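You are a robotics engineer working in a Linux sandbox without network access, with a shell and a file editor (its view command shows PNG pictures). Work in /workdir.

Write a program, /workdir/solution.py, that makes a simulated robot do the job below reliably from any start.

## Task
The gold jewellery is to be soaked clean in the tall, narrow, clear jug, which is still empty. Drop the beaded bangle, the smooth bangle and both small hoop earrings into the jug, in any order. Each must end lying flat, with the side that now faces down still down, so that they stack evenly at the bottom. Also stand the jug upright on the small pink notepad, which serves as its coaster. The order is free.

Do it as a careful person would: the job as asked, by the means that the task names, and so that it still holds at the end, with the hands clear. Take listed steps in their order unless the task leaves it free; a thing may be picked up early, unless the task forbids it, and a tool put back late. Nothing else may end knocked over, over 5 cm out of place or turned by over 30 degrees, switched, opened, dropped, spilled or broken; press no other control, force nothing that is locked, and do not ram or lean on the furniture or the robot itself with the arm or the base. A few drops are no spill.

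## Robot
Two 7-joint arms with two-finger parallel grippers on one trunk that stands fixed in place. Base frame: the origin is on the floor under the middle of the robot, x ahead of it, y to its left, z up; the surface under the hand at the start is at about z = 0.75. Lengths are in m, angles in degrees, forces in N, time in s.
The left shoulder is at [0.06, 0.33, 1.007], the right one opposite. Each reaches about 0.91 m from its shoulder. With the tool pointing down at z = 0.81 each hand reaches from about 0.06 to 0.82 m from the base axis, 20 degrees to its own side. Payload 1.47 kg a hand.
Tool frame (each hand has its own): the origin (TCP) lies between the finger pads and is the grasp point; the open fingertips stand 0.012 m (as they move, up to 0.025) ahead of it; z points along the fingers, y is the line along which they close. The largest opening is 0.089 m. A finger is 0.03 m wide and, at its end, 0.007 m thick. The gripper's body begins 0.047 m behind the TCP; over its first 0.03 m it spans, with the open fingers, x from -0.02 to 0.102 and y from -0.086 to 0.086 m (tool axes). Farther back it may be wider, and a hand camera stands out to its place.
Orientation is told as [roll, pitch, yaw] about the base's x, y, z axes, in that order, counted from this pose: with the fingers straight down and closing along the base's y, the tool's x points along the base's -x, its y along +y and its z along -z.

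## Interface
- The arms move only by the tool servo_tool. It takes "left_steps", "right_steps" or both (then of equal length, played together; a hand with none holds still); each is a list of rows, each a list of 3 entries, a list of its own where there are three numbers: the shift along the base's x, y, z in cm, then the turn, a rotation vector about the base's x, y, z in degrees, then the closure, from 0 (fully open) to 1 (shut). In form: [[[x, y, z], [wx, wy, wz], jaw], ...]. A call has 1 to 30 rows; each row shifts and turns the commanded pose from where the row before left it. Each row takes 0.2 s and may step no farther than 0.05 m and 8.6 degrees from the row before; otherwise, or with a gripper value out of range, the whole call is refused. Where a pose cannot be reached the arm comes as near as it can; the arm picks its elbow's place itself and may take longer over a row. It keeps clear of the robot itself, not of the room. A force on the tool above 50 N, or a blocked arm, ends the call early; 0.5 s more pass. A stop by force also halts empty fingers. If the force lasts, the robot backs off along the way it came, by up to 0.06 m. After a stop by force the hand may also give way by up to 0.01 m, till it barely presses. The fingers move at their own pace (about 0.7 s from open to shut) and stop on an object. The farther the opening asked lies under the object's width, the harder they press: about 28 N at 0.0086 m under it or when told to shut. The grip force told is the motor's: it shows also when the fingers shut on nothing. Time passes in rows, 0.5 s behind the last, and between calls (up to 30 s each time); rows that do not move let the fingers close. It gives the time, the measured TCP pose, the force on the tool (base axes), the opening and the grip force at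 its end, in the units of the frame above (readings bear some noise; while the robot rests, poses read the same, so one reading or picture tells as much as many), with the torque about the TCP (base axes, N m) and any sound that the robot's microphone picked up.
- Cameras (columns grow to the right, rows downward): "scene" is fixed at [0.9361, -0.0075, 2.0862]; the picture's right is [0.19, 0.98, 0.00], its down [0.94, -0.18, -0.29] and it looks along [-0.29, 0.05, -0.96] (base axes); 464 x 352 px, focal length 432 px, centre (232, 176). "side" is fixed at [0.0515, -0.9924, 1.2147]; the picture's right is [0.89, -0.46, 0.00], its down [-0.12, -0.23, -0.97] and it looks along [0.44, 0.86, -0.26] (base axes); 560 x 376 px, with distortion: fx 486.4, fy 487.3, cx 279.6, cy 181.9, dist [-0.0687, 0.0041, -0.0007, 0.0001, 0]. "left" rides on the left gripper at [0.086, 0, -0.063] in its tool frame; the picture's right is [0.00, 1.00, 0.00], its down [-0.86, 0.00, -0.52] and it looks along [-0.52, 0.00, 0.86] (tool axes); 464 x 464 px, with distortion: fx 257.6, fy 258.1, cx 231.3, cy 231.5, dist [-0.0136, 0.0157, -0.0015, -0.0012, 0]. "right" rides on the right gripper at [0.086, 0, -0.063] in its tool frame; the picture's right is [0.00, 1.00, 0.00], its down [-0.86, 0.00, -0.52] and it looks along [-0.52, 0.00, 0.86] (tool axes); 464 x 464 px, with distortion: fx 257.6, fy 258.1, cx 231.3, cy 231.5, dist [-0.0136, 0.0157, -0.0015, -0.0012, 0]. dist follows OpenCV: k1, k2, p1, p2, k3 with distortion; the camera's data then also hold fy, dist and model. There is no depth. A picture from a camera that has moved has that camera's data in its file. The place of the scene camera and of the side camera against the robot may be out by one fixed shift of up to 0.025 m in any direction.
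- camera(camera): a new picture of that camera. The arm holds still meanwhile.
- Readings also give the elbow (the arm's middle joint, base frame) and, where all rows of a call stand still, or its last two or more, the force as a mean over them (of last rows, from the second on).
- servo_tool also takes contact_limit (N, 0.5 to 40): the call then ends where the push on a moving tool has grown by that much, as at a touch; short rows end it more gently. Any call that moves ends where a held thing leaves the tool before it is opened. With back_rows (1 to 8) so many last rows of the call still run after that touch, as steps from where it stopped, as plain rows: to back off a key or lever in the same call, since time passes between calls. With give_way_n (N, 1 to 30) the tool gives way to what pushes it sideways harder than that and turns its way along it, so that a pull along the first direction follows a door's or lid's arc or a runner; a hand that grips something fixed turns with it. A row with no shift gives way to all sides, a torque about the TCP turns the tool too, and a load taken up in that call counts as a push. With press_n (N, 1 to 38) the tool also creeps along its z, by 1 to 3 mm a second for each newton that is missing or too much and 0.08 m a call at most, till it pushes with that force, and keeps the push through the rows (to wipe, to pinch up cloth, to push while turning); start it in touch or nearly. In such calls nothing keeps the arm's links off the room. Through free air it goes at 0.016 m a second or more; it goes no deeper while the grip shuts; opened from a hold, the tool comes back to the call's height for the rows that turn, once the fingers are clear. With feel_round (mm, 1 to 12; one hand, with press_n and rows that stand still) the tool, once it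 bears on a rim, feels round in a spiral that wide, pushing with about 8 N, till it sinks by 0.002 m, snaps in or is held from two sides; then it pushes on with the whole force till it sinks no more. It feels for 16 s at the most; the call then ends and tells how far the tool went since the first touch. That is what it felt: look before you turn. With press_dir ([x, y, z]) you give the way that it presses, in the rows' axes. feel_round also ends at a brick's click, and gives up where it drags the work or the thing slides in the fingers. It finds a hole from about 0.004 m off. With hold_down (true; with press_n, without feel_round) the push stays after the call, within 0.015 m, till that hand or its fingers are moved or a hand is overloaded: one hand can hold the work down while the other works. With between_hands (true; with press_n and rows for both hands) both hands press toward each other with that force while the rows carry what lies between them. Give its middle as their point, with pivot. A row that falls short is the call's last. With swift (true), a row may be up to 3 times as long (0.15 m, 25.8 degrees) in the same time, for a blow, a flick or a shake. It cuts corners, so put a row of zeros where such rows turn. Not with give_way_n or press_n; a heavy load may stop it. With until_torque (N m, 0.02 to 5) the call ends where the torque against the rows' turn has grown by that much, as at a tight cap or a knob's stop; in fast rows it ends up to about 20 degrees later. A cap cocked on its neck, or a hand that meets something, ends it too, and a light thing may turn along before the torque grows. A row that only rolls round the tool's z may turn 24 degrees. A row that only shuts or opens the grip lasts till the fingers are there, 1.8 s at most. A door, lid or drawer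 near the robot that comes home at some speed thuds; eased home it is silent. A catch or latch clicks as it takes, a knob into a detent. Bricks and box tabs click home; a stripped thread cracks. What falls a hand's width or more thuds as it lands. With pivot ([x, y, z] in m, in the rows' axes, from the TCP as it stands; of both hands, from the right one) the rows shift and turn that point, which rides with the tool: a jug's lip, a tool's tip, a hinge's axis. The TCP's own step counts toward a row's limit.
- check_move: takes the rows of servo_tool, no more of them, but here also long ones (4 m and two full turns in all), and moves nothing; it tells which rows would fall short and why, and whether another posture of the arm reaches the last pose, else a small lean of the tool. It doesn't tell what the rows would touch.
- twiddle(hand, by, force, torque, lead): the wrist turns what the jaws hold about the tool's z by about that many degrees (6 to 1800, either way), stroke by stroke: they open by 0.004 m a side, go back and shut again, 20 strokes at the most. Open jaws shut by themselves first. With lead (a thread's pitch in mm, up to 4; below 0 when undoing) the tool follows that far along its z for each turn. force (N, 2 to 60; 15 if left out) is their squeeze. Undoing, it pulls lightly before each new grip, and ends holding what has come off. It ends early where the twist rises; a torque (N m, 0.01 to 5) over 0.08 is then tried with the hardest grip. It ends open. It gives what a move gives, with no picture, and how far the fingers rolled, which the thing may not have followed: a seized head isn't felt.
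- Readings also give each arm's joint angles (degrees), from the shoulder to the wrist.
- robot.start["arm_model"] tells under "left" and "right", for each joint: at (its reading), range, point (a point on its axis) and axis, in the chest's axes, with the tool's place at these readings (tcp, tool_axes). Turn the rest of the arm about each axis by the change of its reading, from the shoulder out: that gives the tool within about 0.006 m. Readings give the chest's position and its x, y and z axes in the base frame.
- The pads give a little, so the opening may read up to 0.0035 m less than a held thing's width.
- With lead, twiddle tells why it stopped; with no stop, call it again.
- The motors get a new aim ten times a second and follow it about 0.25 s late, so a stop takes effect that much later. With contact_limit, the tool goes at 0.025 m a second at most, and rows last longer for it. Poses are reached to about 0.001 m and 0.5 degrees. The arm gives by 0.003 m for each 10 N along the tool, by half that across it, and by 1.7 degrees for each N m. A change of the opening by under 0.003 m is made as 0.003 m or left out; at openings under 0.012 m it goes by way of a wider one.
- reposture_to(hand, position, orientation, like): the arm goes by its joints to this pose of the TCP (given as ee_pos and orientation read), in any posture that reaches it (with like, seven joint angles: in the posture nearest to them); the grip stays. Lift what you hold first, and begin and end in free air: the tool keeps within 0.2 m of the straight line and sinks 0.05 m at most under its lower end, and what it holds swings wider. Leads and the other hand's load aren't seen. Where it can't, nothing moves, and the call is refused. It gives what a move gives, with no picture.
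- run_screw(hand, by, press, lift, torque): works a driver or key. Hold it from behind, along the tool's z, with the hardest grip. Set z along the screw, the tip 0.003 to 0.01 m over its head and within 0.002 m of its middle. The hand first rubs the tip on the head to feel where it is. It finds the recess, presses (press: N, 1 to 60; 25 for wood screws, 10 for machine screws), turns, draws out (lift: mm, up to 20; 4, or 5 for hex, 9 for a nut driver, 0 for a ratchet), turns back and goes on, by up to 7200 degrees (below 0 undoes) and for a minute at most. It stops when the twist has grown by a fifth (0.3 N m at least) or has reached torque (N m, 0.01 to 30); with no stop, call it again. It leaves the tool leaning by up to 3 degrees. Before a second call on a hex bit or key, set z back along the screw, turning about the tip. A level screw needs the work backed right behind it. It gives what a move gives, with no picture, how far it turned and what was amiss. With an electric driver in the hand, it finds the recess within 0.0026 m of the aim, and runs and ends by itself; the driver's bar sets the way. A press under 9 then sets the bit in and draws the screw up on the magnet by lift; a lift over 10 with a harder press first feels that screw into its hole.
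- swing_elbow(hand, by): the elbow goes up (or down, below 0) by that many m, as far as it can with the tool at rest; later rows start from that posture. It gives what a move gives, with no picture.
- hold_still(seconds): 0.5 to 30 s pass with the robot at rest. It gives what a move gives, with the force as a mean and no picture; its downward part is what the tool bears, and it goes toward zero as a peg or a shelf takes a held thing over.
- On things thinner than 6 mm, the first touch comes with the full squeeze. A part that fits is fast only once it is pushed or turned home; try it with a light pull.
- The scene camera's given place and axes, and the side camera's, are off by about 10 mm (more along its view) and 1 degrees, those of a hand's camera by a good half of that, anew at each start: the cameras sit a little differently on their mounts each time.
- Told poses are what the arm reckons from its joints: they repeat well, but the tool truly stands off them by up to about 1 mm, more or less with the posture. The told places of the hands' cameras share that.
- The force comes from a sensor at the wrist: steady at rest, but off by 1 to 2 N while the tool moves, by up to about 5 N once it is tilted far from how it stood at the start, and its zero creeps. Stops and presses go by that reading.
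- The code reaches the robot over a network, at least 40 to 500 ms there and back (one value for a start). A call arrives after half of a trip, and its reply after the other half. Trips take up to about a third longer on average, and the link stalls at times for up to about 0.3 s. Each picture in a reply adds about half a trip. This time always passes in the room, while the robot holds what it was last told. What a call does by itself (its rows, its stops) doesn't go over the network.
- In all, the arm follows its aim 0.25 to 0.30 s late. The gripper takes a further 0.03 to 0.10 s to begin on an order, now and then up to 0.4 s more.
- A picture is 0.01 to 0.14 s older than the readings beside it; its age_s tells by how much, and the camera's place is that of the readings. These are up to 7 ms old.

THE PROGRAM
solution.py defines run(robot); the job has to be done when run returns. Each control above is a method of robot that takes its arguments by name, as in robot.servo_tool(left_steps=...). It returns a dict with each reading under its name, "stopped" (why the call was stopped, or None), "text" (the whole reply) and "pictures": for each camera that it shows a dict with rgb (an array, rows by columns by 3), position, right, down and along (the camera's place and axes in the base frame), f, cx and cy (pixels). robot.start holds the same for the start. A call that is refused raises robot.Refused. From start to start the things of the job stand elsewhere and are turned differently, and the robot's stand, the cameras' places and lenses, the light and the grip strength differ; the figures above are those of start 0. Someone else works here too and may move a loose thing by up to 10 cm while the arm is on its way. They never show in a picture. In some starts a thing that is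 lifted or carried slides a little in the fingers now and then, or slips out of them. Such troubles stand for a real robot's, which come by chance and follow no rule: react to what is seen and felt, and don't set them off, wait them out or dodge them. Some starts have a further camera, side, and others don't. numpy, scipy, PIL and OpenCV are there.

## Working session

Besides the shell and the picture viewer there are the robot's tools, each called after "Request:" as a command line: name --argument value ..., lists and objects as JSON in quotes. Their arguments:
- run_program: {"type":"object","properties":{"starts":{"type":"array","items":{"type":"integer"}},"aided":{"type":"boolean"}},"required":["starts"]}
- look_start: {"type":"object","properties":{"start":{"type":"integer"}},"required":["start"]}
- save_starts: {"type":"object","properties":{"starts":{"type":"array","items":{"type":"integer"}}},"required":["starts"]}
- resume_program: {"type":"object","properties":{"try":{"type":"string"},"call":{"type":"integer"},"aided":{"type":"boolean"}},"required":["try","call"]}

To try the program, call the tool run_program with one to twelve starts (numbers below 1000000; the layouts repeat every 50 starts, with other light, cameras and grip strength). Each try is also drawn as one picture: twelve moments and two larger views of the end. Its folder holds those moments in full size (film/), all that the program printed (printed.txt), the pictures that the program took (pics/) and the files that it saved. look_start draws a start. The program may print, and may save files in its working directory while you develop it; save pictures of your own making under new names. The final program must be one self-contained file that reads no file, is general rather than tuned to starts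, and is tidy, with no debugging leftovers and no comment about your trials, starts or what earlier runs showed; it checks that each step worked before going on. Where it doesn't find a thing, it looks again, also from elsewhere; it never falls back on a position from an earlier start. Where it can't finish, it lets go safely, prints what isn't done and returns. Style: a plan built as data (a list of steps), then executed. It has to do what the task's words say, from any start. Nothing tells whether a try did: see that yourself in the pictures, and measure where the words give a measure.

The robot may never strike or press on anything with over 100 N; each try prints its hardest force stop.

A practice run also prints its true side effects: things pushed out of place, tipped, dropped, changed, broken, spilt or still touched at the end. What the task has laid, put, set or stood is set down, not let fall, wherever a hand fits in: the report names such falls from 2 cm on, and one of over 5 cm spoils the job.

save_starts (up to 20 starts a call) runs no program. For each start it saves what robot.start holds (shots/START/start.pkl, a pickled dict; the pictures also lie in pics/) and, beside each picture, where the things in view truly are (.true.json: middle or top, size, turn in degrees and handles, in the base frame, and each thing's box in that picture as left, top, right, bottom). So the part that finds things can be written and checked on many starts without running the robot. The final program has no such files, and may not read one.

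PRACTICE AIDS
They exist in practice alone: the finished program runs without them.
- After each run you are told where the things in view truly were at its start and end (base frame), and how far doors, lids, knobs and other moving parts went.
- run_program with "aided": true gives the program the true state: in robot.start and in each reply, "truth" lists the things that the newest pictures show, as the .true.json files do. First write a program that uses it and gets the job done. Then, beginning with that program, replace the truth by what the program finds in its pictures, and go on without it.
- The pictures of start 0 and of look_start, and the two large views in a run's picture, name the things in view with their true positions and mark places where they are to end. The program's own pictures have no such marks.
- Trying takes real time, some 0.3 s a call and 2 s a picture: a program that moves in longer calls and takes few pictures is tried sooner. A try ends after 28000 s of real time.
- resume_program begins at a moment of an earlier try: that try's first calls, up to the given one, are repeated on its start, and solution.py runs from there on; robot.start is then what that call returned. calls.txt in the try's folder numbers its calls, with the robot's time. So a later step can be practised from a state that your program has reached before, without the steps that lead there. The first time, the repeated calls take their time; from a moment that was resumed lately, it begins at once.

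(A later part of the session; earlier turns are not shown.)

```bash
cd /workdir && ls && wc -l src/*.py solution.py && cat build.sh && cat src/a_base.py
```

```text
build.sh
dev
montage.py
pics
runs
shots
solution.py
src
src_v1
start0
truth.py
   232 src/a_base.py
   372 src/b_vision.py
   690 src/c_task.py
  1393 solution.py
  2687 total
#!/bin/bash
cd /workdir; cat src/a_base.py src/b_vision.py src/c_task.py "$@" > solution.py; python3 -c "import ast;ast.parse(open('solution.py').read())" && wc -l solution.py
"""Drop two hoop earrings and two bangles flat into a jug, then stand the jug on a notepad.

The left arm carries the jewellery and the right arm carries the jug. Everything is found in
the pictures of the two hand cameras, whose mounts are calibrated on the way.
Lengths are in metres, angles in degrees and forces in newtons.
"""
import itertools
from dataclasses import dataclass, field

import cv2
import numpy as np
from scipy import ndimage
from scipy.optimize import least_squares
from scipy.spatial.transform import Rotation

TABLE = 0.75
UP = np.array([0.0, 0.0, 1.0])

# The robot.
OPEN = 0.0889
TOOL_DOWN = np.diag([-1.0, 1.0, -1.0])
CAMERA_AT = np.array([0.086, 0.0, -0.063])
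WRIST_BEHIND, WRIST_ASIDE, WRIST_REACH = 0.247, 0.076, 0.642
ELBOW_OUT = {'left': 0.34, 'right': 0.55}
CLEAR_Z = 1.06


class StepFailed(Exception):
    """A step did not work; it may be tried again after a new look."""


# ---------------------------------------------------------------- geometry

def heading(angle):
    return np.array([np.cos(np.radians(angle)), np.sin(np.radians(angle)), 0.0])


def bearing(vector):
    return float(np.degrees(np.arctan2(vector[1], vector[0])))


def wrap(angle):
    return (angle + 180.0) % 360.0 - 180.0


def apart(a, b):
    """Distance as seen from above."""
    return float(np.hypot(a[0] - b[0], a[1] - b[1]))


def at_height(point, z):
    return np.array([point[0], point[1], z])


def turn(vector):
    """Rotation matrix of a rotation vector in degrees."""
    return cv2.Rodrigues(np.radians(np.asarray(vector, float)))[0]


def turn_between(start, end):
    return Rotation.from_matrix(end @ start.T).as_rotvec(degrees=True)


def tool_axes(side, lean=0.0, toward=None):
    """Fingers down with the camera out to the bearing `side`, then leant toward a bearing."""
    toward = side if toward is None else toward
    return turn(lean * heading(toward - 90)) @ turn(side * UP) @ np.diag([1.0, -1.0, -1.0])


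def tip_ahead(opening):
    """How far the fingertips stand ahead of the TCP; the fingers swing on links."""
    swing = 0.0355 - (OPEN - opening) / 2
    return float(np.sqrt(0.055 ** 2 - swing ** 2)) - 0.030


# ---------------------------------------------------------------- arms

class Arm:
    """One arm: its kinematics, its readings and its moves."""

    def __init__(self, robot, readings, name):
        self.robot, self.readings, self.name = robot, readings, name
        self.outward = 1 if name == 'left' else -1
        model = robot.start['arm_model'][name]
        self.chest = np.array(robot.start['chest position'], float)
        self.joints_at = np.array(model['at'])
        self.points = np.array(model['point'])
        self.axes = np.array([np.divide(axis, np.linalg.norm(axis)) for axis in model['axis']])
        self.tcp = np.array(model['tcp'])
        self.tool = Rotation.from_matrix(np.array(model['tool_axes']).T).as_matrix()
        self.low, self.high = np.array(model['range']).T + [[6], [-6]]
        self.low[3] = 30
        self.shoulder = self.points[0] + self.chest
        self.opening = OPEN

    def read(self, key):
        return np.array(self.readings[f'{self.name}_{key}'], float)

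    @property
    def position(self):
        return self.read('ee_pos')

    @property
    def orientation(self):
        return Rotation.from_euler('xyz', self.read('orientation'), degrees=True).as_matrix() @ TOOL_DOWN

    @property
    def width(self):
        return float(self.read('grip_width'))

    def bearing_of(self, point):
        return bearing(np.asarray(point)[:2] - self.shoulder[:2])

    def chain(self, joints):
        """Tool position and axes, and each joint's point and axis, at these joint angles."""
        rotation, shift, points, axes = np.eye(3), self.chest, [], []
        for point, axis, angle in zip(self.points, self.axes, joints - self.joints_at):
            points.append(rotation @ point + shift)
            axes.append(rotation @ axis)
            rotation = rotation @ turn(axis * angle)
            shift = points[-1] - rotation @ point
        return rotation @ self.tcp + shift, rotation @ self.tool, np.array(points), np.array(axes)

    def posture(self, position, axes):
        """Joint angles for a pose, with the elbow up and tucked in, or None if out of reach."""
        to_shoulder = (self.shoulder - position) @ axes
        if np.hypot(np.hypot(*to_shoulder[:2]) - WRIST_ASIDE, to_shoulder[2] + WRIST_BEHIND) > WRIST_REACH:
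            return None
        azimuth = self.bearing_of(position)
        roll = wrap(bearing(axes[:, 1]) + 90 - azimuth)
        joints = np.array([-azimuth * self.outward, 10, 0, 100, 0, 70, roll * self.outward])
        joints = np.clip(joints, self.low, self.high)
        for tucked in (False, True):
            for _ in range(30):
                reached, held, points, spins = self.chain(joints)
                elbow_over = points[3, 1] * self.outward - ELBOW_OUT[self.name]
                error = np.r_[position - reached, 0.2 * np.radians(turn_between(held, axes)),
                              -elbow_over if tucked else -0.2 * np.radians(joints[2])]
                if np.abs(error).max() < 3e-4:
                    break
                slopes = np.zeros((7, 7))
                slopes[:3], slopes[3:6] = np.cross(spins, reached - points).T, 0.2 * spins.T
                if tucked:
                    slopes[6, :3] = np.cross(spins[:3], points[3] - points[:3])[:, 1] * self.outward
                else:
                    slopes[6, 2] = 0.2
                step = np.degrees(np.linalg.solve(slopes.T @ slopes + 1e-5 * np.eye(7), slopes.T @ error))
                joints = np.clip(joints + step / max(1, np.abs(step).max() / 25), self.low, self.high)
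            else:
                return None
            if np.linalg.norm(points[4] - self.shoulder) > WRIST_REACH:
                return None
            if elbow_over < 1e-3:
                return joints
        return None

    def reaches(self, axes, *positions):
        return all(self.posture(position, axes) is not None for position in positions)

    def above(self, position, axes, z):
        """The place at a height over a position, drawn toward the shoulder as far as reach demands."""
        inward = -heading(self.bearing_of(position))
        places = (at_height(position + back * inward, z) for back in np.arange(0, 0.11, 0.02))
        return next((place for place in places if self.reaches(axes, place)), None)

    def call(self, control, **arguments):
        """Use one of the robot's controls and keep its readings."""
        try:
            reply = control(**arguments)
        except self.robot.Refused as refusal:
            raise StepFailed(f'a call for the {self.name} arm was refused: {refusal}') from None
        self.readings.update(reply)
        return reply

    def play(self, rows, **options):
        """Run (shift, turn) rows at the present opening; gives the reason of a stop, if any."""
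        closure = float(np.clip(1 - self.opening / OPEN, 0, 1))
        steps = [[(100 * shift).tolist(), spin.tolist(), closure] for shift, spin in rows]
        for first in range(0, len(steps), 30):
            stop = self.call(self.robot.servo_tool, **{f'{self.name}_steps': steps[first:first + 30]}, **options)['stopped']
            if stop:
                return stop
        return None

    def rows_through(self, poses, pace, spin_pace=8.0):
        rows, (position, axes) = [], (self.position, self.orientation)
        for next_position, next_axes in poses:
            shift, spin = next_position - position, turn_between(axes, next_axes)
            count = int(np.ceil(max(np.linalg.norm(shift) / pace, np.linalg.norm(spin) / spin_pace, 1)))
            rows += [(shift / count, spin / count)] * count
            position, axes = next_position, next_axes
        return rows

    def follow(self, poses, pace=0.04):
        """Go in straight lines through poses."""
        stop = self.play(self.rows_through(poses, pace))
        if stop or np.linalg.norm(self.position - poses[-1][0]) > 0.012:
            raise StepFailed(f'the {self.name} arm fell short: {stop or "out of reach"}')

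    def go(self, position, axes=None, pace=0.04):
        self.follow([(position, self.orientation if axes is None else axes)], pace)

    def feel_to(self, position, limit, pace=0.004):
        """Go slowly toward a position; tells whether something was touched on the way."""
        return self.play(self.rows_through([(position, self.orientation)], pace), contact_limit=limit) is not None

    def rise(self, z=CLEAR_Z):
        if self.position[2] < z - 0.005:
            self.play(self.rows_through([(at_height(self.position, z), self.orientation)], 0.04))

    def swing(self, position, axes):
        """Go by the joints to a pose in free air."""
        joints = self.posture(position, axes)
        if joints is None:
            raise StepFailed(f'the {self.name} arm cannot reach {np.round(position, 2)}')
        angles = Rotation.from_matrix(axes @ TOOL_DOWN).as_euler('xyz', degrees=True)
        stop = self.call(self.robot.reposture_to, hand=self.name, position=position.tolist(),
                         orientation=angles.tolist(), like=joints.tolist())['stopped']
        if stop:
            raise StepFailed(f'the {self.name} arm fell short: {stop}')

    def jaws(self, opening):
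        """Set the opening and give the width that is reached."""
        self.opening = opening
        self.play([(np.zeros(3), np.zeros(3))])
        return self.width

    def load(self):
        """The downward force on the tool at rest."""
        self.call(self.robot.hold_still, seconds=0.5)
        return -float(self.read('contact_force')[2])
```

```bash
cd /workdir && sed -n 1,420p src/b_vision.py
```

```text
# ---------------------------------------------------------------- things

@dataclass(frozen=True)
class Ring:
    """A kind of jewellery: the radius of its middle line, its outer radius and its thickness."""
    name: str
    radius: float
    outer: float
    thick: float


EARRING = Ring('hoop earring', 0.0157, 0.0180, 0.0046)
SMOOTH = Ring('smooth bangle', 0.0307, 0.0340, 0.0066)
BEADED = Ring('beaded bangle', 0.0326, 0.0385, 0.0108)

RIM_Z = TABLE + 0.21
RIM_RADIUS = 0.048
JUG_FLOOR = TABLE + 0.008
PAD_HALF = (0.061, 0.042)
PAD_Z = TABLE + 0.009


@dataclass(eq=False)
class Thing:
    """A thing as seen. It faces the way of an earring's gap, the jug's handle or the pad's length."""
    kind: object
    centre: np.ndarray
    facing: float = 0.0
    quality: float = 1.0
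    sightings: list = field(default_factory=list)


# ---------------------------------------------------------------- pictures

class View:
    """A hand camera's picture, with the colour maps that things are found in."""

    def __init__(self, picture, mount):
        self.picture, self.mount = picture, mount
        self.told_axes = np.column_stack([picture[key] for key in ('right', 'down', 'along')])
        rgb = cv2.GaussianBlur(np.asarray(picture['rgb'], np.float32), (0, 0), 0.6)
        self.light = rgb.mean(axis=2)
        plain = np.ptp(rgb, axis=2) < 0.2 * self.light
        white = rgb[plain & (self.light >= np.percentile(self.light[plain], 60))]
        self.white = float(np.median(white))
        red, green, blue = (rgb / np.median(white, axis=0)).transpose(2, 0, 1)
        self.gold = (np.minimum(red, green) - blue) / (green + blue + 0.15)
        self.lilac = (np.minimum(red, blue) - green) / (green + 0.15)
        self.tint = (red - blue) / (red + blue + 0.15)

    def pose(self, mount=None):
        mount = self.mount if mount is None else mount
        return self.picture['position'] + self.told_axes @ mount[:3], self.told_axes @ turn(mount[3:])

    def ray(self, points, mount=None):
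        position, axes = self.pose(mount)
        local = (points - position) @ axes
        return local[..., :2] / np.maximum(local[..., 2:], 1e-3)

    def pixel_size(self, point):
        return float(np.linalg.norm(point - self.pose()[0]) / self.picture['f'])

    def sample(self, image, points):
        """The image's values at an array (rows, columns, 3) of places; NaN outside the picture."""
        lens = self.picture
        x, y = np.clip(self.ray(points), -2, 2).transpose(2, 0, 1)
        k1, k2, p1, p2, k3 = lens.get('dist', np.zeros(5))
        r2 = x * x + y * y
        radial = np.where(r2 < 2.5, 1 + r2 * (k1 + r2 * (k2 + r2 * k3)), 10)
        u = lens['cx'] + lens['f'] * (x * radial + 2 * p1 * x * y + p2 * (r2 + 2 * x * x))
        v = lens['cy'] + lens.get('fy', lens['f']) * (y * radial + p1 * (r2 + 2 * y * y) + 2 * p2 * x * y)
        return cv2.remap(image.astype(np.float32), u.astype(np.float32), v.astype(np.float32),
                         cv2.INTER_LINEAR, borderValue=np.nan)

    def dark_lines(self, point):
        """How much darker than its surroundings each line as thin as the jug's rim is."""
        size = 2 * int(0.005 / self.pixel_size(point)) + 3
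        around = cv2.morphologyEx(self.light, cv2.MORPH_CLOSE, np.ones((size, size), np.uint8))
        return (around - self.light) / (around + 0.25 * self.white)


def level_grid(centre, half, cell):
    """A square of level places round a centre: rows run along x, columns along y."""
    steps = np.arange(-round(half / cell), round(half / cell) + 1) * cell
    return centre + np.stack(np.meshgrid(steps, steps, [0.0], indexing='ij'), -1)[:, :, 0]


def polar_patch(half, cell):
    """Distance and bearing of each cell of a square patch from its middle."""
    patch = level_grid(np.zeros(3), half, cell)
    return np.hypot(patch[..., 0], patch[..., 1]), np.degrees(np.arctan2(patch[..., 1], patch[..., 0]))


def contrast(image, inside, outside):
    """At every cell, the image's mean under one mask less its mean under another."""
    return cv2.filter2D(np.nan_to_num(image), -1, (inside / inside.sum() - outside / outside.sum()).astype(np.float32))


def peaks(score, least, spacing, count):
    cells = np.argwhere((score >= least) & (score == ndimage.maximum_filter(score, spacing)))
    return sorted(map(tuple, cells), key=lambda cell: -score[cell])[:count]


ANGLES = np.arange(0.0, 360.0, 5.0)
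SPOKES = np.array([heading(angle) for angle in ANGLES])


def fit_outline(view, image, outline, guess, reaches, least):
    """Fit an outline, given as a function of its parameters, to a ridge in an image.

    Gives the parameters and, at each of the outline's points, the ridge's strength and width;
    the strength is zero where no ridge lies on the outline.
    """
    guess = np.array(guess, float)
    for reach in reaches:
        points = outline(guess)
        steps = np.linspace(-reach, reach, 41)
        profile = view.sample(image, points[:, None] + steps[None, :, None] * SPOKES[:, None])
        profile = np.nan_to_num(profile - np.percentile(profile, 15, axis=1, keepdims=True))
        strength = profile.max(axis=1)
        weight = np.clip(profile / (strength[:, None] + 1e-6) - 0.3, 0, 0.3) / 0.3
        seen = (strength > least) & (weight[:, [0, -1]].max(axis=1) < 0.9)
        if seen.sum() < 12:
            return guess, np.zeros(len(ANGLES)), np.zeros(len(ANGLES))
        ridge = points + SPOKES * (weight @ steps / (weight.sum(axis=1) + 1e-6))[:, None]
        eye = view.pose()[0]

        def misses(parameters):
            model = outline(parameters)
            on_level = eye + (ridge - eye) * ((model[:, 2] - eye[2]) / (ridge[:, 2] - eye[2]))[:, None]
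            return np.sum((on_level - model) * SPOKES, axis=1)

        slack = max(0.0005, 0.4 * view.pixel_size(points[0]))
        guess = least_squares(lambda p: misses(p)[seen] / slack, guess, loss='cauchy', x_scale='jac').x
    on_outline = seen & (np.abs(misses(guess)) < 3 * slack)
    return guess, strength * on_outline, weight.sum(axis=1) * (steps[1] - steps[0])


def gap_of(view, points):
    """The bearing of the stretch of a ring that shows the least gold."""
    gold = np.nan_to_num(view.sample(view.gold, points[None])[0], nan=1.0)
    smooth = ndimage.uniform_filter1d(np.minimum(gold, np.percentile(gold, 35)), 13, mode='wrap')
    return bearing(np.maximum(smooth.min() + 0.3 * np.ptp(smooth) - smooth, 0) @ SPOKES)


def fit_ring(view, kind, centre):
    """The ring of about this size that lies near a place, or None."""
    reach = kind.outer - kind.radius + 0.002 + 1.5 * view.pixel_size(centre)
    (x, y, radius), strength, width = fit_outline(
        view, view.gold, lambda p: at_height(p, centre[2]) + p[2] * SPOKES,
        [*centre[:2], kind.radius], [reach + 0.002, reach, reach], 0.025)
    share = np.mean(strength > 0)
    if share < (0.55 if kind is EARRING else 0.7) or abs(radius / kind.radius - 1) > 0.16:
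        return None
    centre = np.array([x, y, centre[2]])
    if kind is EARRING:
        return Thing(kind, centre, gap_of(view, centre + radius * SPOKES), share)
    outer = radius + np.median(width[strength > 0]) / 2
    return Thing(BEADED if outer > (SMOOTH.outer + BEADED.outer) / 2 else SMOOTH, centre, 0.0, share)


def find_rings(view, around, half, floor=TABLE):
    """The pieces of jewellery that lie within a square."""
    found, cell = [], 0.002
    for kind in (BEADED, EARRING):
        grid = level_grid(at_height(around, floor + kind.thick / 2), half + kind.outer + 0.01, cell)
        distance = np.abs(polar_patch(kind.outer + 0.01, cell)[0] - kind.radius + 0.0005)
        score = contrast(np.clip(view.sample(view.gold, grid), -0.03, 0.12),
                         distance < 0.003, (distance > 0.006) & (distance < 0.011))
        for place in peaks(score, 0.012, 9, 8):
            ring = fit_ring(view, kind, grid[place])
            if ring and ring.kind is not kind:
                ring = fit_ring(view, ring.kind, at_height(ring.centre, floor + ring.kind.thick / 2))
            if ring and all(apart(ring.centre, other.centre) > 0.008 for other in found):
                hole = ring.centre + 0.4 * ring.kind.radius * SPOKES[None]
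                if np.median(view.sample(view.light, hole)) > 0.4 * view.white:
                    found.append(ring)
    return found


def post_side(view, earring):
    """Which end of an earring's gap bears the post: above zero for the counter-clockwise one."""
    out, across = heading(earring.facing), heading(earring.facing + 90)
    places = (earring.centre + np.linspace(-0.005, 0.005, 11)[:, None, None] * across
              + np.linspace(0.007, 0.020, 27)[None, :, None] * out)
    profile = view.sample(view.gold - 0.3 * view.light / view.white, places)
    wire = (profile[:, 6:-6] - np.maximum(profile[:, :-12], profile[:, 12:])).max(axis=1)
    return float(np.nan_to_num(wire[7:].mean() - wire[:4].mean()))


def fit_held(view, kind, centre, hinge):
    """The centre of a ring in the fingers and its tilt about the closing line, or None."""
    def outline(p):
        return at_height(p, centre[2]) + kind.radius * SPOKES @ turn(p[2] * hinge).T

    reach = kind.outer - kind.radius + 0.004
    (x, y, tilt), strength, _ = fit_outline(view, view.gold, outline, [*centre[:2], 0], [reach + 0.003, reach, reach], 0.05)
    if np.mean(strength > 0) < 0.4:
        return None
    return np.array([x, y, centre[2]]), float(tilt)


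def gold_area(view, jug):
    """How much of the jug's floor shows gold, in square metres."""
    cell = 0.001
    gold = view.sample(view.gold, level_grid(at_height(jug.centre, JUG_FLOOR + 0.005), 0.056, cell))
    gold = np.nan_to_num(gold[polar_patch(0.056, cell)[0] < 0.056])
    return float(np.sum(gold > np.percentile(gold, 25) + 0.06)) * cell ** 2


def rim_outline(centre, handle, size=1.0):
    """The rim is round but for the spout, which lies opposite the handle."""
    radius = RIM_RADIUS + 0.0125 * np.exp(-(wrap(ANGLES - handle - 180) / 19.5) ** 2)
    return centre + size * radius[:, None] * SPOKES


def rim_share(view, outline, strength, fewest):
    """How much of a rim was seen, out of the part that lies before something bright enough to show it."""
    behind = np.nan_to_num(view.sample(cv2.dilate(view.light, np.ones((5, 5))), outline[None])[0])
    return np.mean(strength > 0) / max(fewest, np.mean((strength > 0) | (behind > 0.5 * view.white)))


def fit_rim(view, jug):
    """The middle of the jug's rim as seen past the fingers, or None if it is not where it was."""
    (x, y, size), strength, _ = fit_outline(
        view, view.dark_lines(jug.centre), lambda p: rim_outline(at_height(p, RIM_Z), jug.facing, p[2]),
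        [*jug.centre[:2], 1], [0.006, 0.004], 0.12)
    centre = np.array([x, y, RIM_Z])
    share = rim_share(view, rim_outline(centre, jug.facing, size), strength, 0.4)
    return centre if share > 0.38 and apart(centre, jug.centre) < 0.006 and abs(size - 1) < 0.07 else None


def find_jug(view, around, half, least=0.6, z=RIM_Z):
    """The jug whose rim is centred within a square, or None. It has no facing if its spout is hidden."""
    cell = 0.002
    grid = level_grid(at_height(around, z), half + 0.06, cell)
    lines = view.dark_lines(at_height(around, z))
    off = np.abs(polar_patch(0.06, cell)[0] - RIM_RADIUS)
    score = contrast(np.minimum(view.sample(lines, grid), 0.3), off < 0.0025, (off > 0.005) & (off < 0.009))
    found = []
    for place in peaks(score, 0.03, 9, 4):
        (x, y, size), strength, _ = fit_outline(
            view, lines, lambda p: at_height(p, z) + p[2] * RIM_RADIUS * SPOKES,
            [*grid[place][:2], 1], [0.007, 0.005], 0.12)
        if np.mean(strength > 0) < 0.5 * least or abs(size - 1) > 0.14:
            continue
        outlines = np.array([rim_outline(np.array([x, y, z]), handle, size) for handle in ANGLES])
        handle = ANGLES[np.nansum(np.minimum(view.sample(lines, outlines), 0.3), axis=1).argmax()]
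        (x, y, size, handle), strength, _ = fit_outline(
            view, lines, lambda p: rim_outline(at_height(p, z), p[3], p[2]), [x, y, size, handle], [0.005, 0.005], 0.12)
        centre = np.array([x, y, z])
        spout_seen = np.mean(strength[np.abs(wrap(ANGLES - handle - 180)) < 22] > 0) > 0.6
        found.append(Thing('jug', centre, wrap(handle) if spout_seen else None,
                           rim_share(view, rim_outline(centre, handle, size), strength, 0.8)))
    return max((jug for jug in found if jug.quality > least), key=lambda jug: jug.quality, default=None)


def find_pad(view, around, half):
    """The pink notepad, if it lies within a square and is in full view; else None."""
    lines = view.dark_lines(at_height(around, PAD_Z))

    def bands(cell, facing):
        distance, angles = polar_patch(0.09, cell)
        angles = np.radians(angles - facing)
        along, across = distance * np.cos(angles), distance * np.sin(angles)
        out = np.maximum(np.abs(along) - PAD_HALF[0], np.abs(across) - PAD_HALF[1])
        sides = np.where(np.abs(along) - PAD_HALF[0] >= out, along > 0, 2 + (across > 0))
        return out, sides

    def search(centre, reach, cell, facings, count):
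        grid = level_grid(at_height(centre, PAD_Z), reach + 0.09, cell)
        lilac, dark = np.clip(view.sample(view.lilac, grid), 0, 0.12), np.minimum(view.sample(lines, grid), 0.12)
        outs = [bands(cell, facing)[0] for facing in facings]
        scores = np.array([contrast(lilac, (out < 0) & (out > -0.012), (out > 0) & (out < 0.012))
                           + 0.3 * contrast(dark, np.abs(out - 0.002) < 0.004, out < -0.004) for out in outs])
        return [(grid[place], facings[scores[:, place[0], place[1]].argmax()])
                for place in peaks(scores.max(axis=0), 0.012, 15, count)]

    found = []
    for rough, rough_facing in search(around, half, 0.005, np.arange(0, 180, 12), 3):
        for centre, facing in search(rough, 0.008, 0.002, rough_facing + np.arange(-8, 9, 2), 1):
            grid = level_grid(centre, 0.09, 0.002)
            lilac, dark, light = (view.sample(image, grid) for image in (view.lilac, lines, view.light))
            out, sides = bands(0.002, facing)
            cover, edge, beyond = out < -0.006, np.abs(out + 0.008) < 0.004, np.abs(out - 0.01) < 0.004
            steps = [np.median(lilac[edge & side]) - np.median(lilac[beyond & side])
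                     + 0.3 * np.percentile(dark[(np.abs(out) < 0.006) & side], 80)
                     for side in (sides == number for number in range(4))]
            colour = np.percentile(lilac[cover], 70) - np.median(lilac[beyond])
            even = np.percentile(light[cover], 12) / np.percentile(light[cover], 88)
            if np.min(steps) > 0.015 and colour > 0.015 and even > 0.7 and np.median(light[beyond]) > 0.45 * view.white:
                found.append(Thing('pad', centre, float(facing), min(steps) + colour))
    return max(found, key=lambda pad: pad.quality, default=None)


class FreeSpace:
    """Room that is known to be empty, because bare table was seen through it."""

    CELL = 0.004
    GRID = level_grid(np.array([0.60, 0.05, TABLE]), 0.52, CELL)

    def __init__(self):
        self.sights = []

    def add(self, view):
        slopes = sum(np.hypot(*np.gradient(view.sample(cv2.GaussianBlur(image, (0, 0), 1), self.GRID))) ** 2
                     for image in (np.log(view.light + 0.1 * view.white), 2 * view.gold, 2 * view.tint, 2 * view.lilac))
        smooth = (slopes < 0.03 ** 2) & (view.sample(view.light, self.GRID) > 0.42 * view.white)
        regions = ndimage.label(ndimage.binary_opening(smooth & (view.sample(view.gold, self.GRID) < 0.05)))[0]
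        self.sights.append((view.pose()[0], (np.bincount(regions.ravel())[regions] > 1500) & (regions > 0)))

    def intrusion(self, harmless):
        """A function that tells how deep points lie in unknown room. Discs (centre, radius) count as bare."""
        discs = np.zeros(self.GRID.shape[:2], bool)
        for centre, radius in harmless:
            discs |= np.linalg.norm(self.GRID[..., :2] - centre[:2], axis=2) < radius
        depths = [(eye, self.CELL * ndimage.distance_transform_edt(~(bare | discs))) for eye, bare in self.sights]

        def depth_of(points):
            least = np.full(points.shape[:-1], 0.06)
            for eye, depth in depths:
                share = np.maximum((eye[2] - points[..., 2]) / (eye[2] - TABLE), 0.05)
                on_table = eye[:2] + (points[..., :2] - eye[:2]) / share[..., None]
                cells = np.moveaxis((on_table - self.GRID[0, 0, :2]) / self.CELL, -1, 0)
                least = np.minimum(least, share * ndimage.map_coordinates(depth, cells, order=1, cval=9.0))
            return least

        return depth_of


class Cameras:
    """The two hand cameras. Things seen from several places tell how the cameras really sit."""

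    MOUNT_PLAY = np.array([0.004, 0.004, 0.007, 0.6, 0.6, 0.6])

    def __init__(self):
        self.mounts = {'left': np.zeros(6), 'right': np.zeros(6)}
        self.landmarks = []

    def look(self, arm):
        reply = arm.call(arm.robot.camera, camera=arm.name)
        return View(reply['pictures'][arm.name], self.mounts[arm.name])

    def record(self, thing, view, seen):
        """Add a sighting of a thing that has not moved."""
        if thing not in self.landmarks:
            self.landmarks.append(thing)
        thing.sightings.append((view, view.ray(seen.centre)))

    def calibrate(self):
        """Solve for both mounts and for the places of all things that were seen more than once."""
        things = [thing for thing in self.landmarks if len(thing.sightings) > 1]

        def misses(unknown):
            mounts = {id(mount): unknown[6 * k:6 * k + 6] * self.MOUNT_PLAY for k, mount in enumerate(self.mounts.values())}
            rows = []
            for thing, place in zip(things, unknown[12:].reshape(-1, 2)):
                point = at_height(place / 1000, thing.centre[2])
                for view, ray in thing.sightings:
                    noise = 0.0015 + 0.0004 / np.linalg.norm(point - view.picture['position'])
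                    miss = (view.ray(point, mounts[id(view.mount)]) - ray) / noise
                    rows.append(miss / (1 + miss @ miss / 9) ** 0.25)
            return np.concatenate([unknown[:12], *rows])

        guess = [mount / self.MOUNT_PLAY for mount in self.mounts.values()] + [1000 * thing.centre[:2] for thing in things]
        solved = least_squares(misses, np.concatenate(guess), ftol=1e-4).x
        for k, mount in enumerate(self.mounts.values()):
            mount[:] = solved[6 * k:6 * k + 6] * self.MOUNT_PLAY
        for thing, place in zip(things, solved[12:].reshape(-1, 2)):
            thing.centre = at_height(place / 1000, thing.centre[2])
```

```bash
cd /workdir && sed -n 1,360p src/c_task.py
```

```text
# ---------------------------------------------------------------- planning

@dataclass(eq=False)
class Pick:
    """A way to take a piece: the hand, its axes and its opening."""
    arm: Arm
    axes: np.ndarray
    opening: float

    def ground(self, piece):
        """Where the TCP stands when the open fingertips are on the table round the piece."""
        slope = self.axes[2, 0]
        if slope < 0.01:
            return at_height(piece.centre, TABLE + tip_ahead(self.opening))
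        # A leaning finger reaches the piece only with its low corner.
        corner = np.array([-0.015, 0, tip_ahead(self.opening)])
        short = min(0.008, piece.kind.thick / 4 * (1 / slope - slope)) - 0.002
        return at_height(piece.centre - short * heading(bearing(self.axes[:, 0])), TABLE) - self.axes @ corner

    def hover(self, piece):
        return self.arm.above(self.ground(piece), self.axes, CARRY_Z)


CARRY_Z = 1.025
EARRING_ASIDE = 0.022
JUG_LIFT = 0.028
HANDLE_GRIP = np.array([0.076, 0.0, 0.143])


def hand_points(opening):
    """Points on the outside of the fingertips and of the rest of the hand, in the tool's frame."""
    half = opening / 2
    tips = [(x, side * (half + y), tip_ahead(opening) - 0.002)
            for x in (-0.015, 0, 0.015) for y in (0, 0.008) for side in (-1, 1)]
    links = [(x, side * (half + y), z) for x in (-0.025, 0.025) for y, z in ((0.025, -0.015), (0.048, -0.05)) for side in (-1, 1)]
    camera = [(x, y, -0.047) for x in (0.07, 0.11) for y in (-0.03, 0.03)]
    barrel = [(*0.06 * spoke[:2], z) for spoke in SPOKES[::9] for z in (-0.085, -0.17)]
    return np.array(tips), np.array(links + camera + barrel)


def jug_clearance(points, jug):
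    """The least gap between points and the jug with its spout and handle."""
    points = points[points[:, 2] < RIM_Z + 0.015, :2]
    if jug.facing is None:
        return np.linalg.norm(points - jug.centre[:2], axis=1).min() - 0.115
    handle = jug.centre + 0.085 * heading(jug.facing)
    return min(np.linalg.norm(points - jug.centre[:2], axis=1).min() - 0.064,
               np.linalg.norm(points - handle[:2], axis=1).min() - 0.03)


def arm_clears_jug(arm, position, axes, jug):
    """Whether the arm reaches a pose with its forearm and wrist clear of the jug's rim."""
    joints = arm.posture(position, axes)
    if joints is None:
        return False
    _, _, points, spins = arm.chain(joints)
    links = np.vstack([np.linspace(points[3], points[4], 8), np.linspace(points[4], points[6], 4),
                       points[4] + 0.04 * spins[5], points[4] - 0.04 * spins[5]])
    aside = np.linalg.norm(links[:, :2] - jug.centre[:2], axis=1) - 0.06
    return np.hypot(np.maximum(aside, 0), np.maximum(links[:, 2] - RIM_Z, 0)).min() > 0.066


def jug_path(start, facing, end, spin, grip, axes, leg=0.15):
    """Hand poses that take the jug from a place to another and turn it about its own axis."""
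    poses = []
    for share in np.linspace(0, 1, 2 + max(int(abs(spin) / 20), int(apart(start, end) / leg))):
        rotation = turn((facing + share * spin) * UP)
        poses.append((at_height(start + share * (end - start), TABLE) + rotation @ grip, rotation @ axes))
    return poses


def playable(arm, poses):
    """Whether the arm can follow poses without its wrist going straight or its roll past the stop."""
    last = None
    for position, axes in poses:
        joints = arm.posture(position, axes)
        if joints is None or (abs(joints[5]) < 14 and abs(joints[4]) < 35) or abs(joints[6]) > 155:
            return False
        if last is not None and np.abs(joints - last).max() > 70:
            return False
        last = joints
    return True


def plan_pinch(arm, jug, spot, facing):
    """Poses that carry the jug by a pinch of its rim, clear of the handle and the spout; or None."""
    spin = wrap(facing - jug.facing)
    for lean, where, turned in itertools.product((0, 15, -15), (90, -90, 70, -70, 110, -110, 50, -50), (90, -90)):
        for way in (spin, spin - 360 * np.sign(spin)) if abs(spin) > 100 else (spin,):
            grip = RIM_RADIUS * heading(where) + (RIM_Z - TABLE + 0.017) * UP
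            poses = jug_path(jug.centre, jug.facing, spot, way, grip, tool_axes(where + turned, lean), 0.1)
            above = [(position + 0.045 * UP, axes) for position, axes in (poses[0], poses[-1])]
            if playable(arm, above[:1] + poses + above[1:]):
                return poses
    return None


def plan_carry(arm, centre, facing, pad):
    """The lean of the hand at the handle and the turn of the jug on its way to the pad; or None."""
    for lean, askew in itertools.product((40, 32), (0, 25, 50, 75)):
        spin = wrap(arm.bearing_of(pad.centre) + 180 + askew - facing)
        if abs(spin) > 100:
            continue
        poses = jug_path(centre, facing, pad.centre, spin, HANDLE_GRIP + JUG_LIFT * UP, tool_axes(180, lean), 0.1)
        start, axes = poses[0]
        above = start + 0.065 * UP + 0.012 * heading(facing)
        if playable(arm, [(above, axes)] + poses) and arm.reaches(axes, start - JUG_LIFT * UP):
            return lean, spin
    return None


# ---------------------------------------------------------------- the job

PARKS = {'left': (np.array([0.47, 0.30, 1.25]), 0), 'right': (np.array([0.35, -0.48, 1.15]), -20)}

# Hand, place of its camera, side and lean of the tool.
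LOOKOUTS = [('left', (0.52, 0.04, 1.40), -15, 31), ('left', (0.50, 0.02, 1.20), -105, 12),
            ('left', (0.52, 0.30, 1.20), 80, 12), ('left', (0.23, 0.06, 1.30), -160, 12),
            ('right', (0.66, -0.10, 1.30), 10, 35), ('left', (0.62, 0.08, 1.20), -15, 42),
            ('right', (0.42, -0.22, 1.32), -70, 25), ('right', (0.70, -0.25, 1.25), -10, 35)]


class Job:
    """What is known about the table, and the actions and checks that the plan is made of."""

    def __init__(self, robot):
        readings = dict(robot.start)
        self.left, self.right = Arm(robot, readings, 'left'), Arm(robot, readings, 'right')
        self.cameras = Cameras()
        self.wanted = [EARRING, EARRING, SMOOTH, BEADED]
        self.pieces, self.jug, self.pad, self.free = [], None, None, FreeSpace()
        self.failed_picks = []
        self.gold = 0.0
        self.landed = {}  # Where each kind of piece lies in the jug, counted from its axis and its handle.
        self.jug_floor = TABLE

    # Moving between jobs.

    def park(self, arm):
        position, side = PARKS[arm.name]
        if np.linalg.norm(arm.position - position) > 0.02:
            arm.rise()
            arm.swing(position, tool_axes(side))

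    def take_turn(self, arm):
        """Give the room over the table to one arm."""
        arm.rise()
        self.park(self.right if arm is self.left else self.left)

    def look_down(self, arm, target, height, aside=np.zeros(3)):
        """Take a picture of a place from as nearly above it as the arm reaches."""
        self.take_turn(arm)
        side = arm.bearing_of(target)
        for back in np.arange(0, 0.3, 0.04):
            axes = tool_axes(side, 31 + 0.7 * np.degrees(np.arctan2(back, height - target[2])))
            position = at_height(target + aside - back * heading(side), height) - axes @ CAMERA_AT
            if arm.reaches(axes, position):
                arm.swing(position, axes)
                return self.cameras.look(arm)
        raise StepFailed(f'the {arm.name} arm cannot look at {np.round(target, 2)}')

    # Finding things.

    def follow_up(self, known, seen, view, play):
        """Merge a sighting into a known thing, unless it lies too far from it to be the same."""
        if known is None or apart(known.centre, seen.centre) > play:
            known = seen
        if seen.facing is not None and (known.facing is None or seen.quality >= known.quality - 0.1):
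            known.facing = seen.facing
        if seen.quality > 0.6:
            self.cameras.record(known, view, seen)
        return known

    def take_in(self, view):
        """Note all that a wide picture shows."""
        eye = view.pose()[0]
        self.free.add(view)
        for ring in find_rings(view, [0.60, 0.05], 0.45):
            if apart(eye, ring.centre) < 1.3 * (eye[2] - TABLE):
                known = min((piece for piece in self.pieces if (piece.kind is EARRING) == (ring.kind is EARRING)),
                            key=lambda piece: apart(piece.centre, ring.centre), default=None)
                if self.follow_up(known, ring, view, 0.025) is ring:
                    self.pieces.append(ring)
        jug = find_jug(view, [0.58, -0.03], 0.40, 0.7, self.rim_z)
        if jug:
            self.jug = self.follow_up(self.jug, jug, view, 0.02)
        pad = find_pad(view, [0.72, -0.03], 0.32)
        if pad and (self.pad is None or pad.quality > self.pad.quality):
            self.pad = pad

    @property
    def rim_z(self):
        return RIM_Z + self.jug_floor - TABLE

    def on_table(self, kind):
        """The pieces outside the jug that may be of a kind, the surest first."""
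        pieces = [piece for piece in self.pieces if (piece.kind is EARRING) == (kind is EARRING)
                  and not (self.jug and apart(piece.centre, self.jug.centre) < 0.06)]
        count = sum((other is EARRING) == (kind is EARRING) for other in self.wanted)
        return sorted(pieces, key=lambda piece: -len(piece.sightings) - piece.quality)[:count]

    def pieces_left(self):
        return self.on_table(EARRING) + self.on_table(SMOOTH)

    def all_found(self):
        return bool(self.jug and self.pad) and len(self.pieces_left()) == len(self.wanted)

    def survey(self):
        """Look over the table afresh, from one place after another, till everything is found."""
        last_pad = self.pad
        self.pieces, self.jug, self.pad, self.free = [], None, None, FreeSpace()
        for count, (name, eye, side, lean) in enumerate(LOOKOUTS, 1):
            arm, axes = getattr(self, name), tool_axes(side, lean)
            self.take_turn(arm)
            arm.swing(np.array(eye) - axes @ CAMERA_AT, axes)
            self.take_in(self.cameras.look(arm))
            if count >= 3:
                self.cameras.calibrate()
                hidden = last_pad and self.jug and apart(last_pad.centre, self.jug.centre) < 0.12
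                if self.pad is None and hidden and count >= 5:
                    self.pad = last_pad
                if self.all_found():
                    break

    def inspect_jug(self, arm):
        """Measure the jug from above, trying other viewpoints if need be; gives the picture."""
        if self.jug is None:
            raise StepFailed('the jug was not found')
        view = None
        for aside in ((-0.01, 0, 0), (-0.07, 0, 0), (0, -0.06, 0), (0, 0.06, 0)):
            looked = self.look_down(arm, self.jug.centre, RIM_Z + 0.19, np.array(aside))
            seen = find_jug(looked, self.jug.centre, 0.12, z=self.rim_z)
            if seen is None:
                continue
            moved = apart(seen.centre, self.jug.centre) > 0.03
            self.jug = self.follow_up(self.jug, seen, looked, 0.01)
            self.cameras.calibrate()
            view = None if moved else looked
            if view and (seen.facing is not None or self.jug_floor > TABLE):
                break
        if view is None or self.jug.facing is None:
            raise StepFailed('the jug was not seen clearly from above')
        return view

    def flat_things(self):
        """Discs round the pieces and the pad, which lie low on the table."""
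        discs = [(piece.centre, piece.kind.outer + 0.014) for piece in self.pieces]
        return discs + ([(self.pad.centre, 0.085)] if self.pad else [])

    # Bringing the jug within reach of both hands.

    def room_at_pieces(self, jug):
        """The gap between a jug and the left hand and wrist at each piece that is still on the table."""
        gaps = [1]
        for piece in self.pieces_left():
            inward, far = -heading(self.left.bearing_of(piece.centre)), apart(piece.centre, self.left.shoulder) > 0.62
            wrist = piece.centre + np.outer((0.08, 0.16, 0.24) if far else (0.08,), inward)
            gaps.append(min(jug_clearance(piece.centre[None], jug), jug_clearance(wrist, jug) + 0.025))
        return np.array(gaps)

    def jug_is_handy(self):
        jug = self.jug
        if not (jug and self.pad) or jug.facing is None:
            return False
        if self.pieces_left() and not 0.35 < apart(jug.centre, self.left.shoulder) < 0.652:
            return False
        return self.room_at_pieces(jug).min() > 0.069 and plan_carry(self.right, jug.centre, jug.facing, self.pad) is not None

    def places_for_jug(self):
        """Bare places within the left hand's reach, with the handle toward the right hand; the best first."""
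        depth_of = self.free.intrusion(self.flat_things() + [(self.jug.centre, 0.13)])
        places = []
        for spot in level_grid(np.array([0.52, -0.03, RIM_Z]), 0.2, 0.02).reshape(-1, 3):
            if not 0.42 < apart(spot, self.left.shoulder) < 0.64 or apart(spot, self.pad.centre) < 0.14:
                continue
            if depth_of(at_height(spot, TABLE) + 0.085 * SPOKES[::6]).max() > 0.012:
                continue
            way = np.linspace(self.jug.centre, spot, 8)
            crossing = sum(max(0, 0.06 + radius - min(apart(step, centre) for step in way))
                           for centre, radius in self.flat_things())
            cost = crossing + 0.1 * apart(spot, self.jug.centre) + 0.5 * max(0, 0.55 - apart(spot, self.right.shoulder))
            for askew in (20, 50, 0, 80):
                place = Thing('jug', spot, wrap(self.right.bearing_of(spot) + 180 + askew))
                room = self.room_at_pieces(place)
                if room.min() > 0.04:
                    places.append((cost + np.maximum(0.15 - room, 0).sum() + (room.min() < 0.078) + 0.0003 * abs(askew - 20), place))
        return [place for _, place in sorted(places, key=lambda entry: entry[0])]

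    def stage_jug(self):
        """Unless it stands well, set the jug where it can be filled and then taken by its handle."""
        if self.jug_is_handy():
            return
        if self.pad is None:
            raise StepFailed('the notepad was not found')
        self.inspect_jug(self.right)
        if self.jug_is_handy():
            return
        places = self.places_for_jug()
        for place in places[:24] + places[24::8]:
            outward = heading(place.facing)
            if all(plan_carry(self.right, place.centre + off * outward, place.facing, self.pad) for off in (-0.012, 0.012)):
                for arm in (self.right, self.left):
                    poses = plan_pinch(arm, self.jug, place.centre, place.facing)
                    if poses:
                        self.move_by_rim(arm, poses)
                        self.jug = place
                        self.inspect_jug(arm)
                        return
        raise StepFailed('there is no way to move the jug to a free place')

    def move_by_rim(self, arm, poses):
        start, axes = poses[0]
        self.take_turn(arm)
        arm.swing(start + 0.045 * UP, axes)
        arm.jaws(0.045)
        if arm.feel_to(start - JUG_LIFT * UP, 4, 0.005):
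            raise StepFailed('the fingers met something at the rim')
        unloaded = arm.load()
        try:
            if not 0.003 < arm.jaws(0) < 0.013:
                raise StepFailed('the rim was missed')
            arm.go(start, pace=0.01)
            if arm.load() - unloaded < 5:
                raise StepFailed('the jug did not come up')
            arm.follow(poses[1:], pace=0.025)
        finally:
            arm.feel_to(at_height(arm.position, start[2] - JUG_LIFT - 0.006), 6, 0.003)
            arm.jaws(0.04)
            arm.rise(start[2] + 0.045)
        self.jug_floor = TABLE

    # Dropping the jewellery.

    def failures_at(self, piece):
        return [axes for place, axes in self.failed_picks if apart(place, piece.centre) < 0.015]

    def pick_cost(self, piece, pick, depth_of):
        """How near a way of taking a piece brings the hand to other things; None if it will not do."""
        ground, lean = pick.ground(piece), np.degrees(np.arcsin(pick.axes[2, 0]))
        low, high = (ground + points @ pick.axes.T for points in hand_points(pick.opening))
        room = jug_clearance(np.vstack([low, high]), self.jug)
        on_gap = piece.kind is EARRING and abs(heading(piece.facing) @ pick.axes[:, 1]) > 0.6
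        if room < 0.008 or (lean > 1 and on_gap):
            return None
        on_table = low[low[:, 2] < TABLE + 0.013, :2]
        near = [np.linalg.norm(on_table - other.centre[:2], axis=1).min() - other.kind.outer
                for other in self.pieces if apart(other.centre, piece.centre) > 0.015]
        depths, failures = depth_of(high), self.failures_at(piece)
        return ((lean > 1) * (0.6 - 0.3 * len(failures)) + 0.003 * lean + 0.01 * on_gap
                + 0.00005 * abs(wrap(bearing(pick.axes[:, 0]) - pick.arm.bearing_of(piece.centre)))
                + 2 * max(0, 0.04 - room) + sum(10 * max(0, 0.008 - gap) + 0.5 * (gap < 0.001) for gap in near)
                + 2 * depth_of(low).sum() + 0.3 * depths.sum() + 8 * max(0, depths.max() - 0.02)
                + 0.15 * sum(np.linalg.norm(turn_between(axes, pick.axes)) < 25 for axes in failures))

    def plan_pick(self, piece):
        """The way to take a piece that keeps the hand best clear of everything else, or None."""
        depth_of = self.free.intrusion(self.flat_things() + [(self.jug.centre, 0.075)])
        for arm in (self.left, self.right):
            picks = [Pick(arm, tool_axes(side, lean), min(OPEN, 2 * piece.kind.outer + 0.01))
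```

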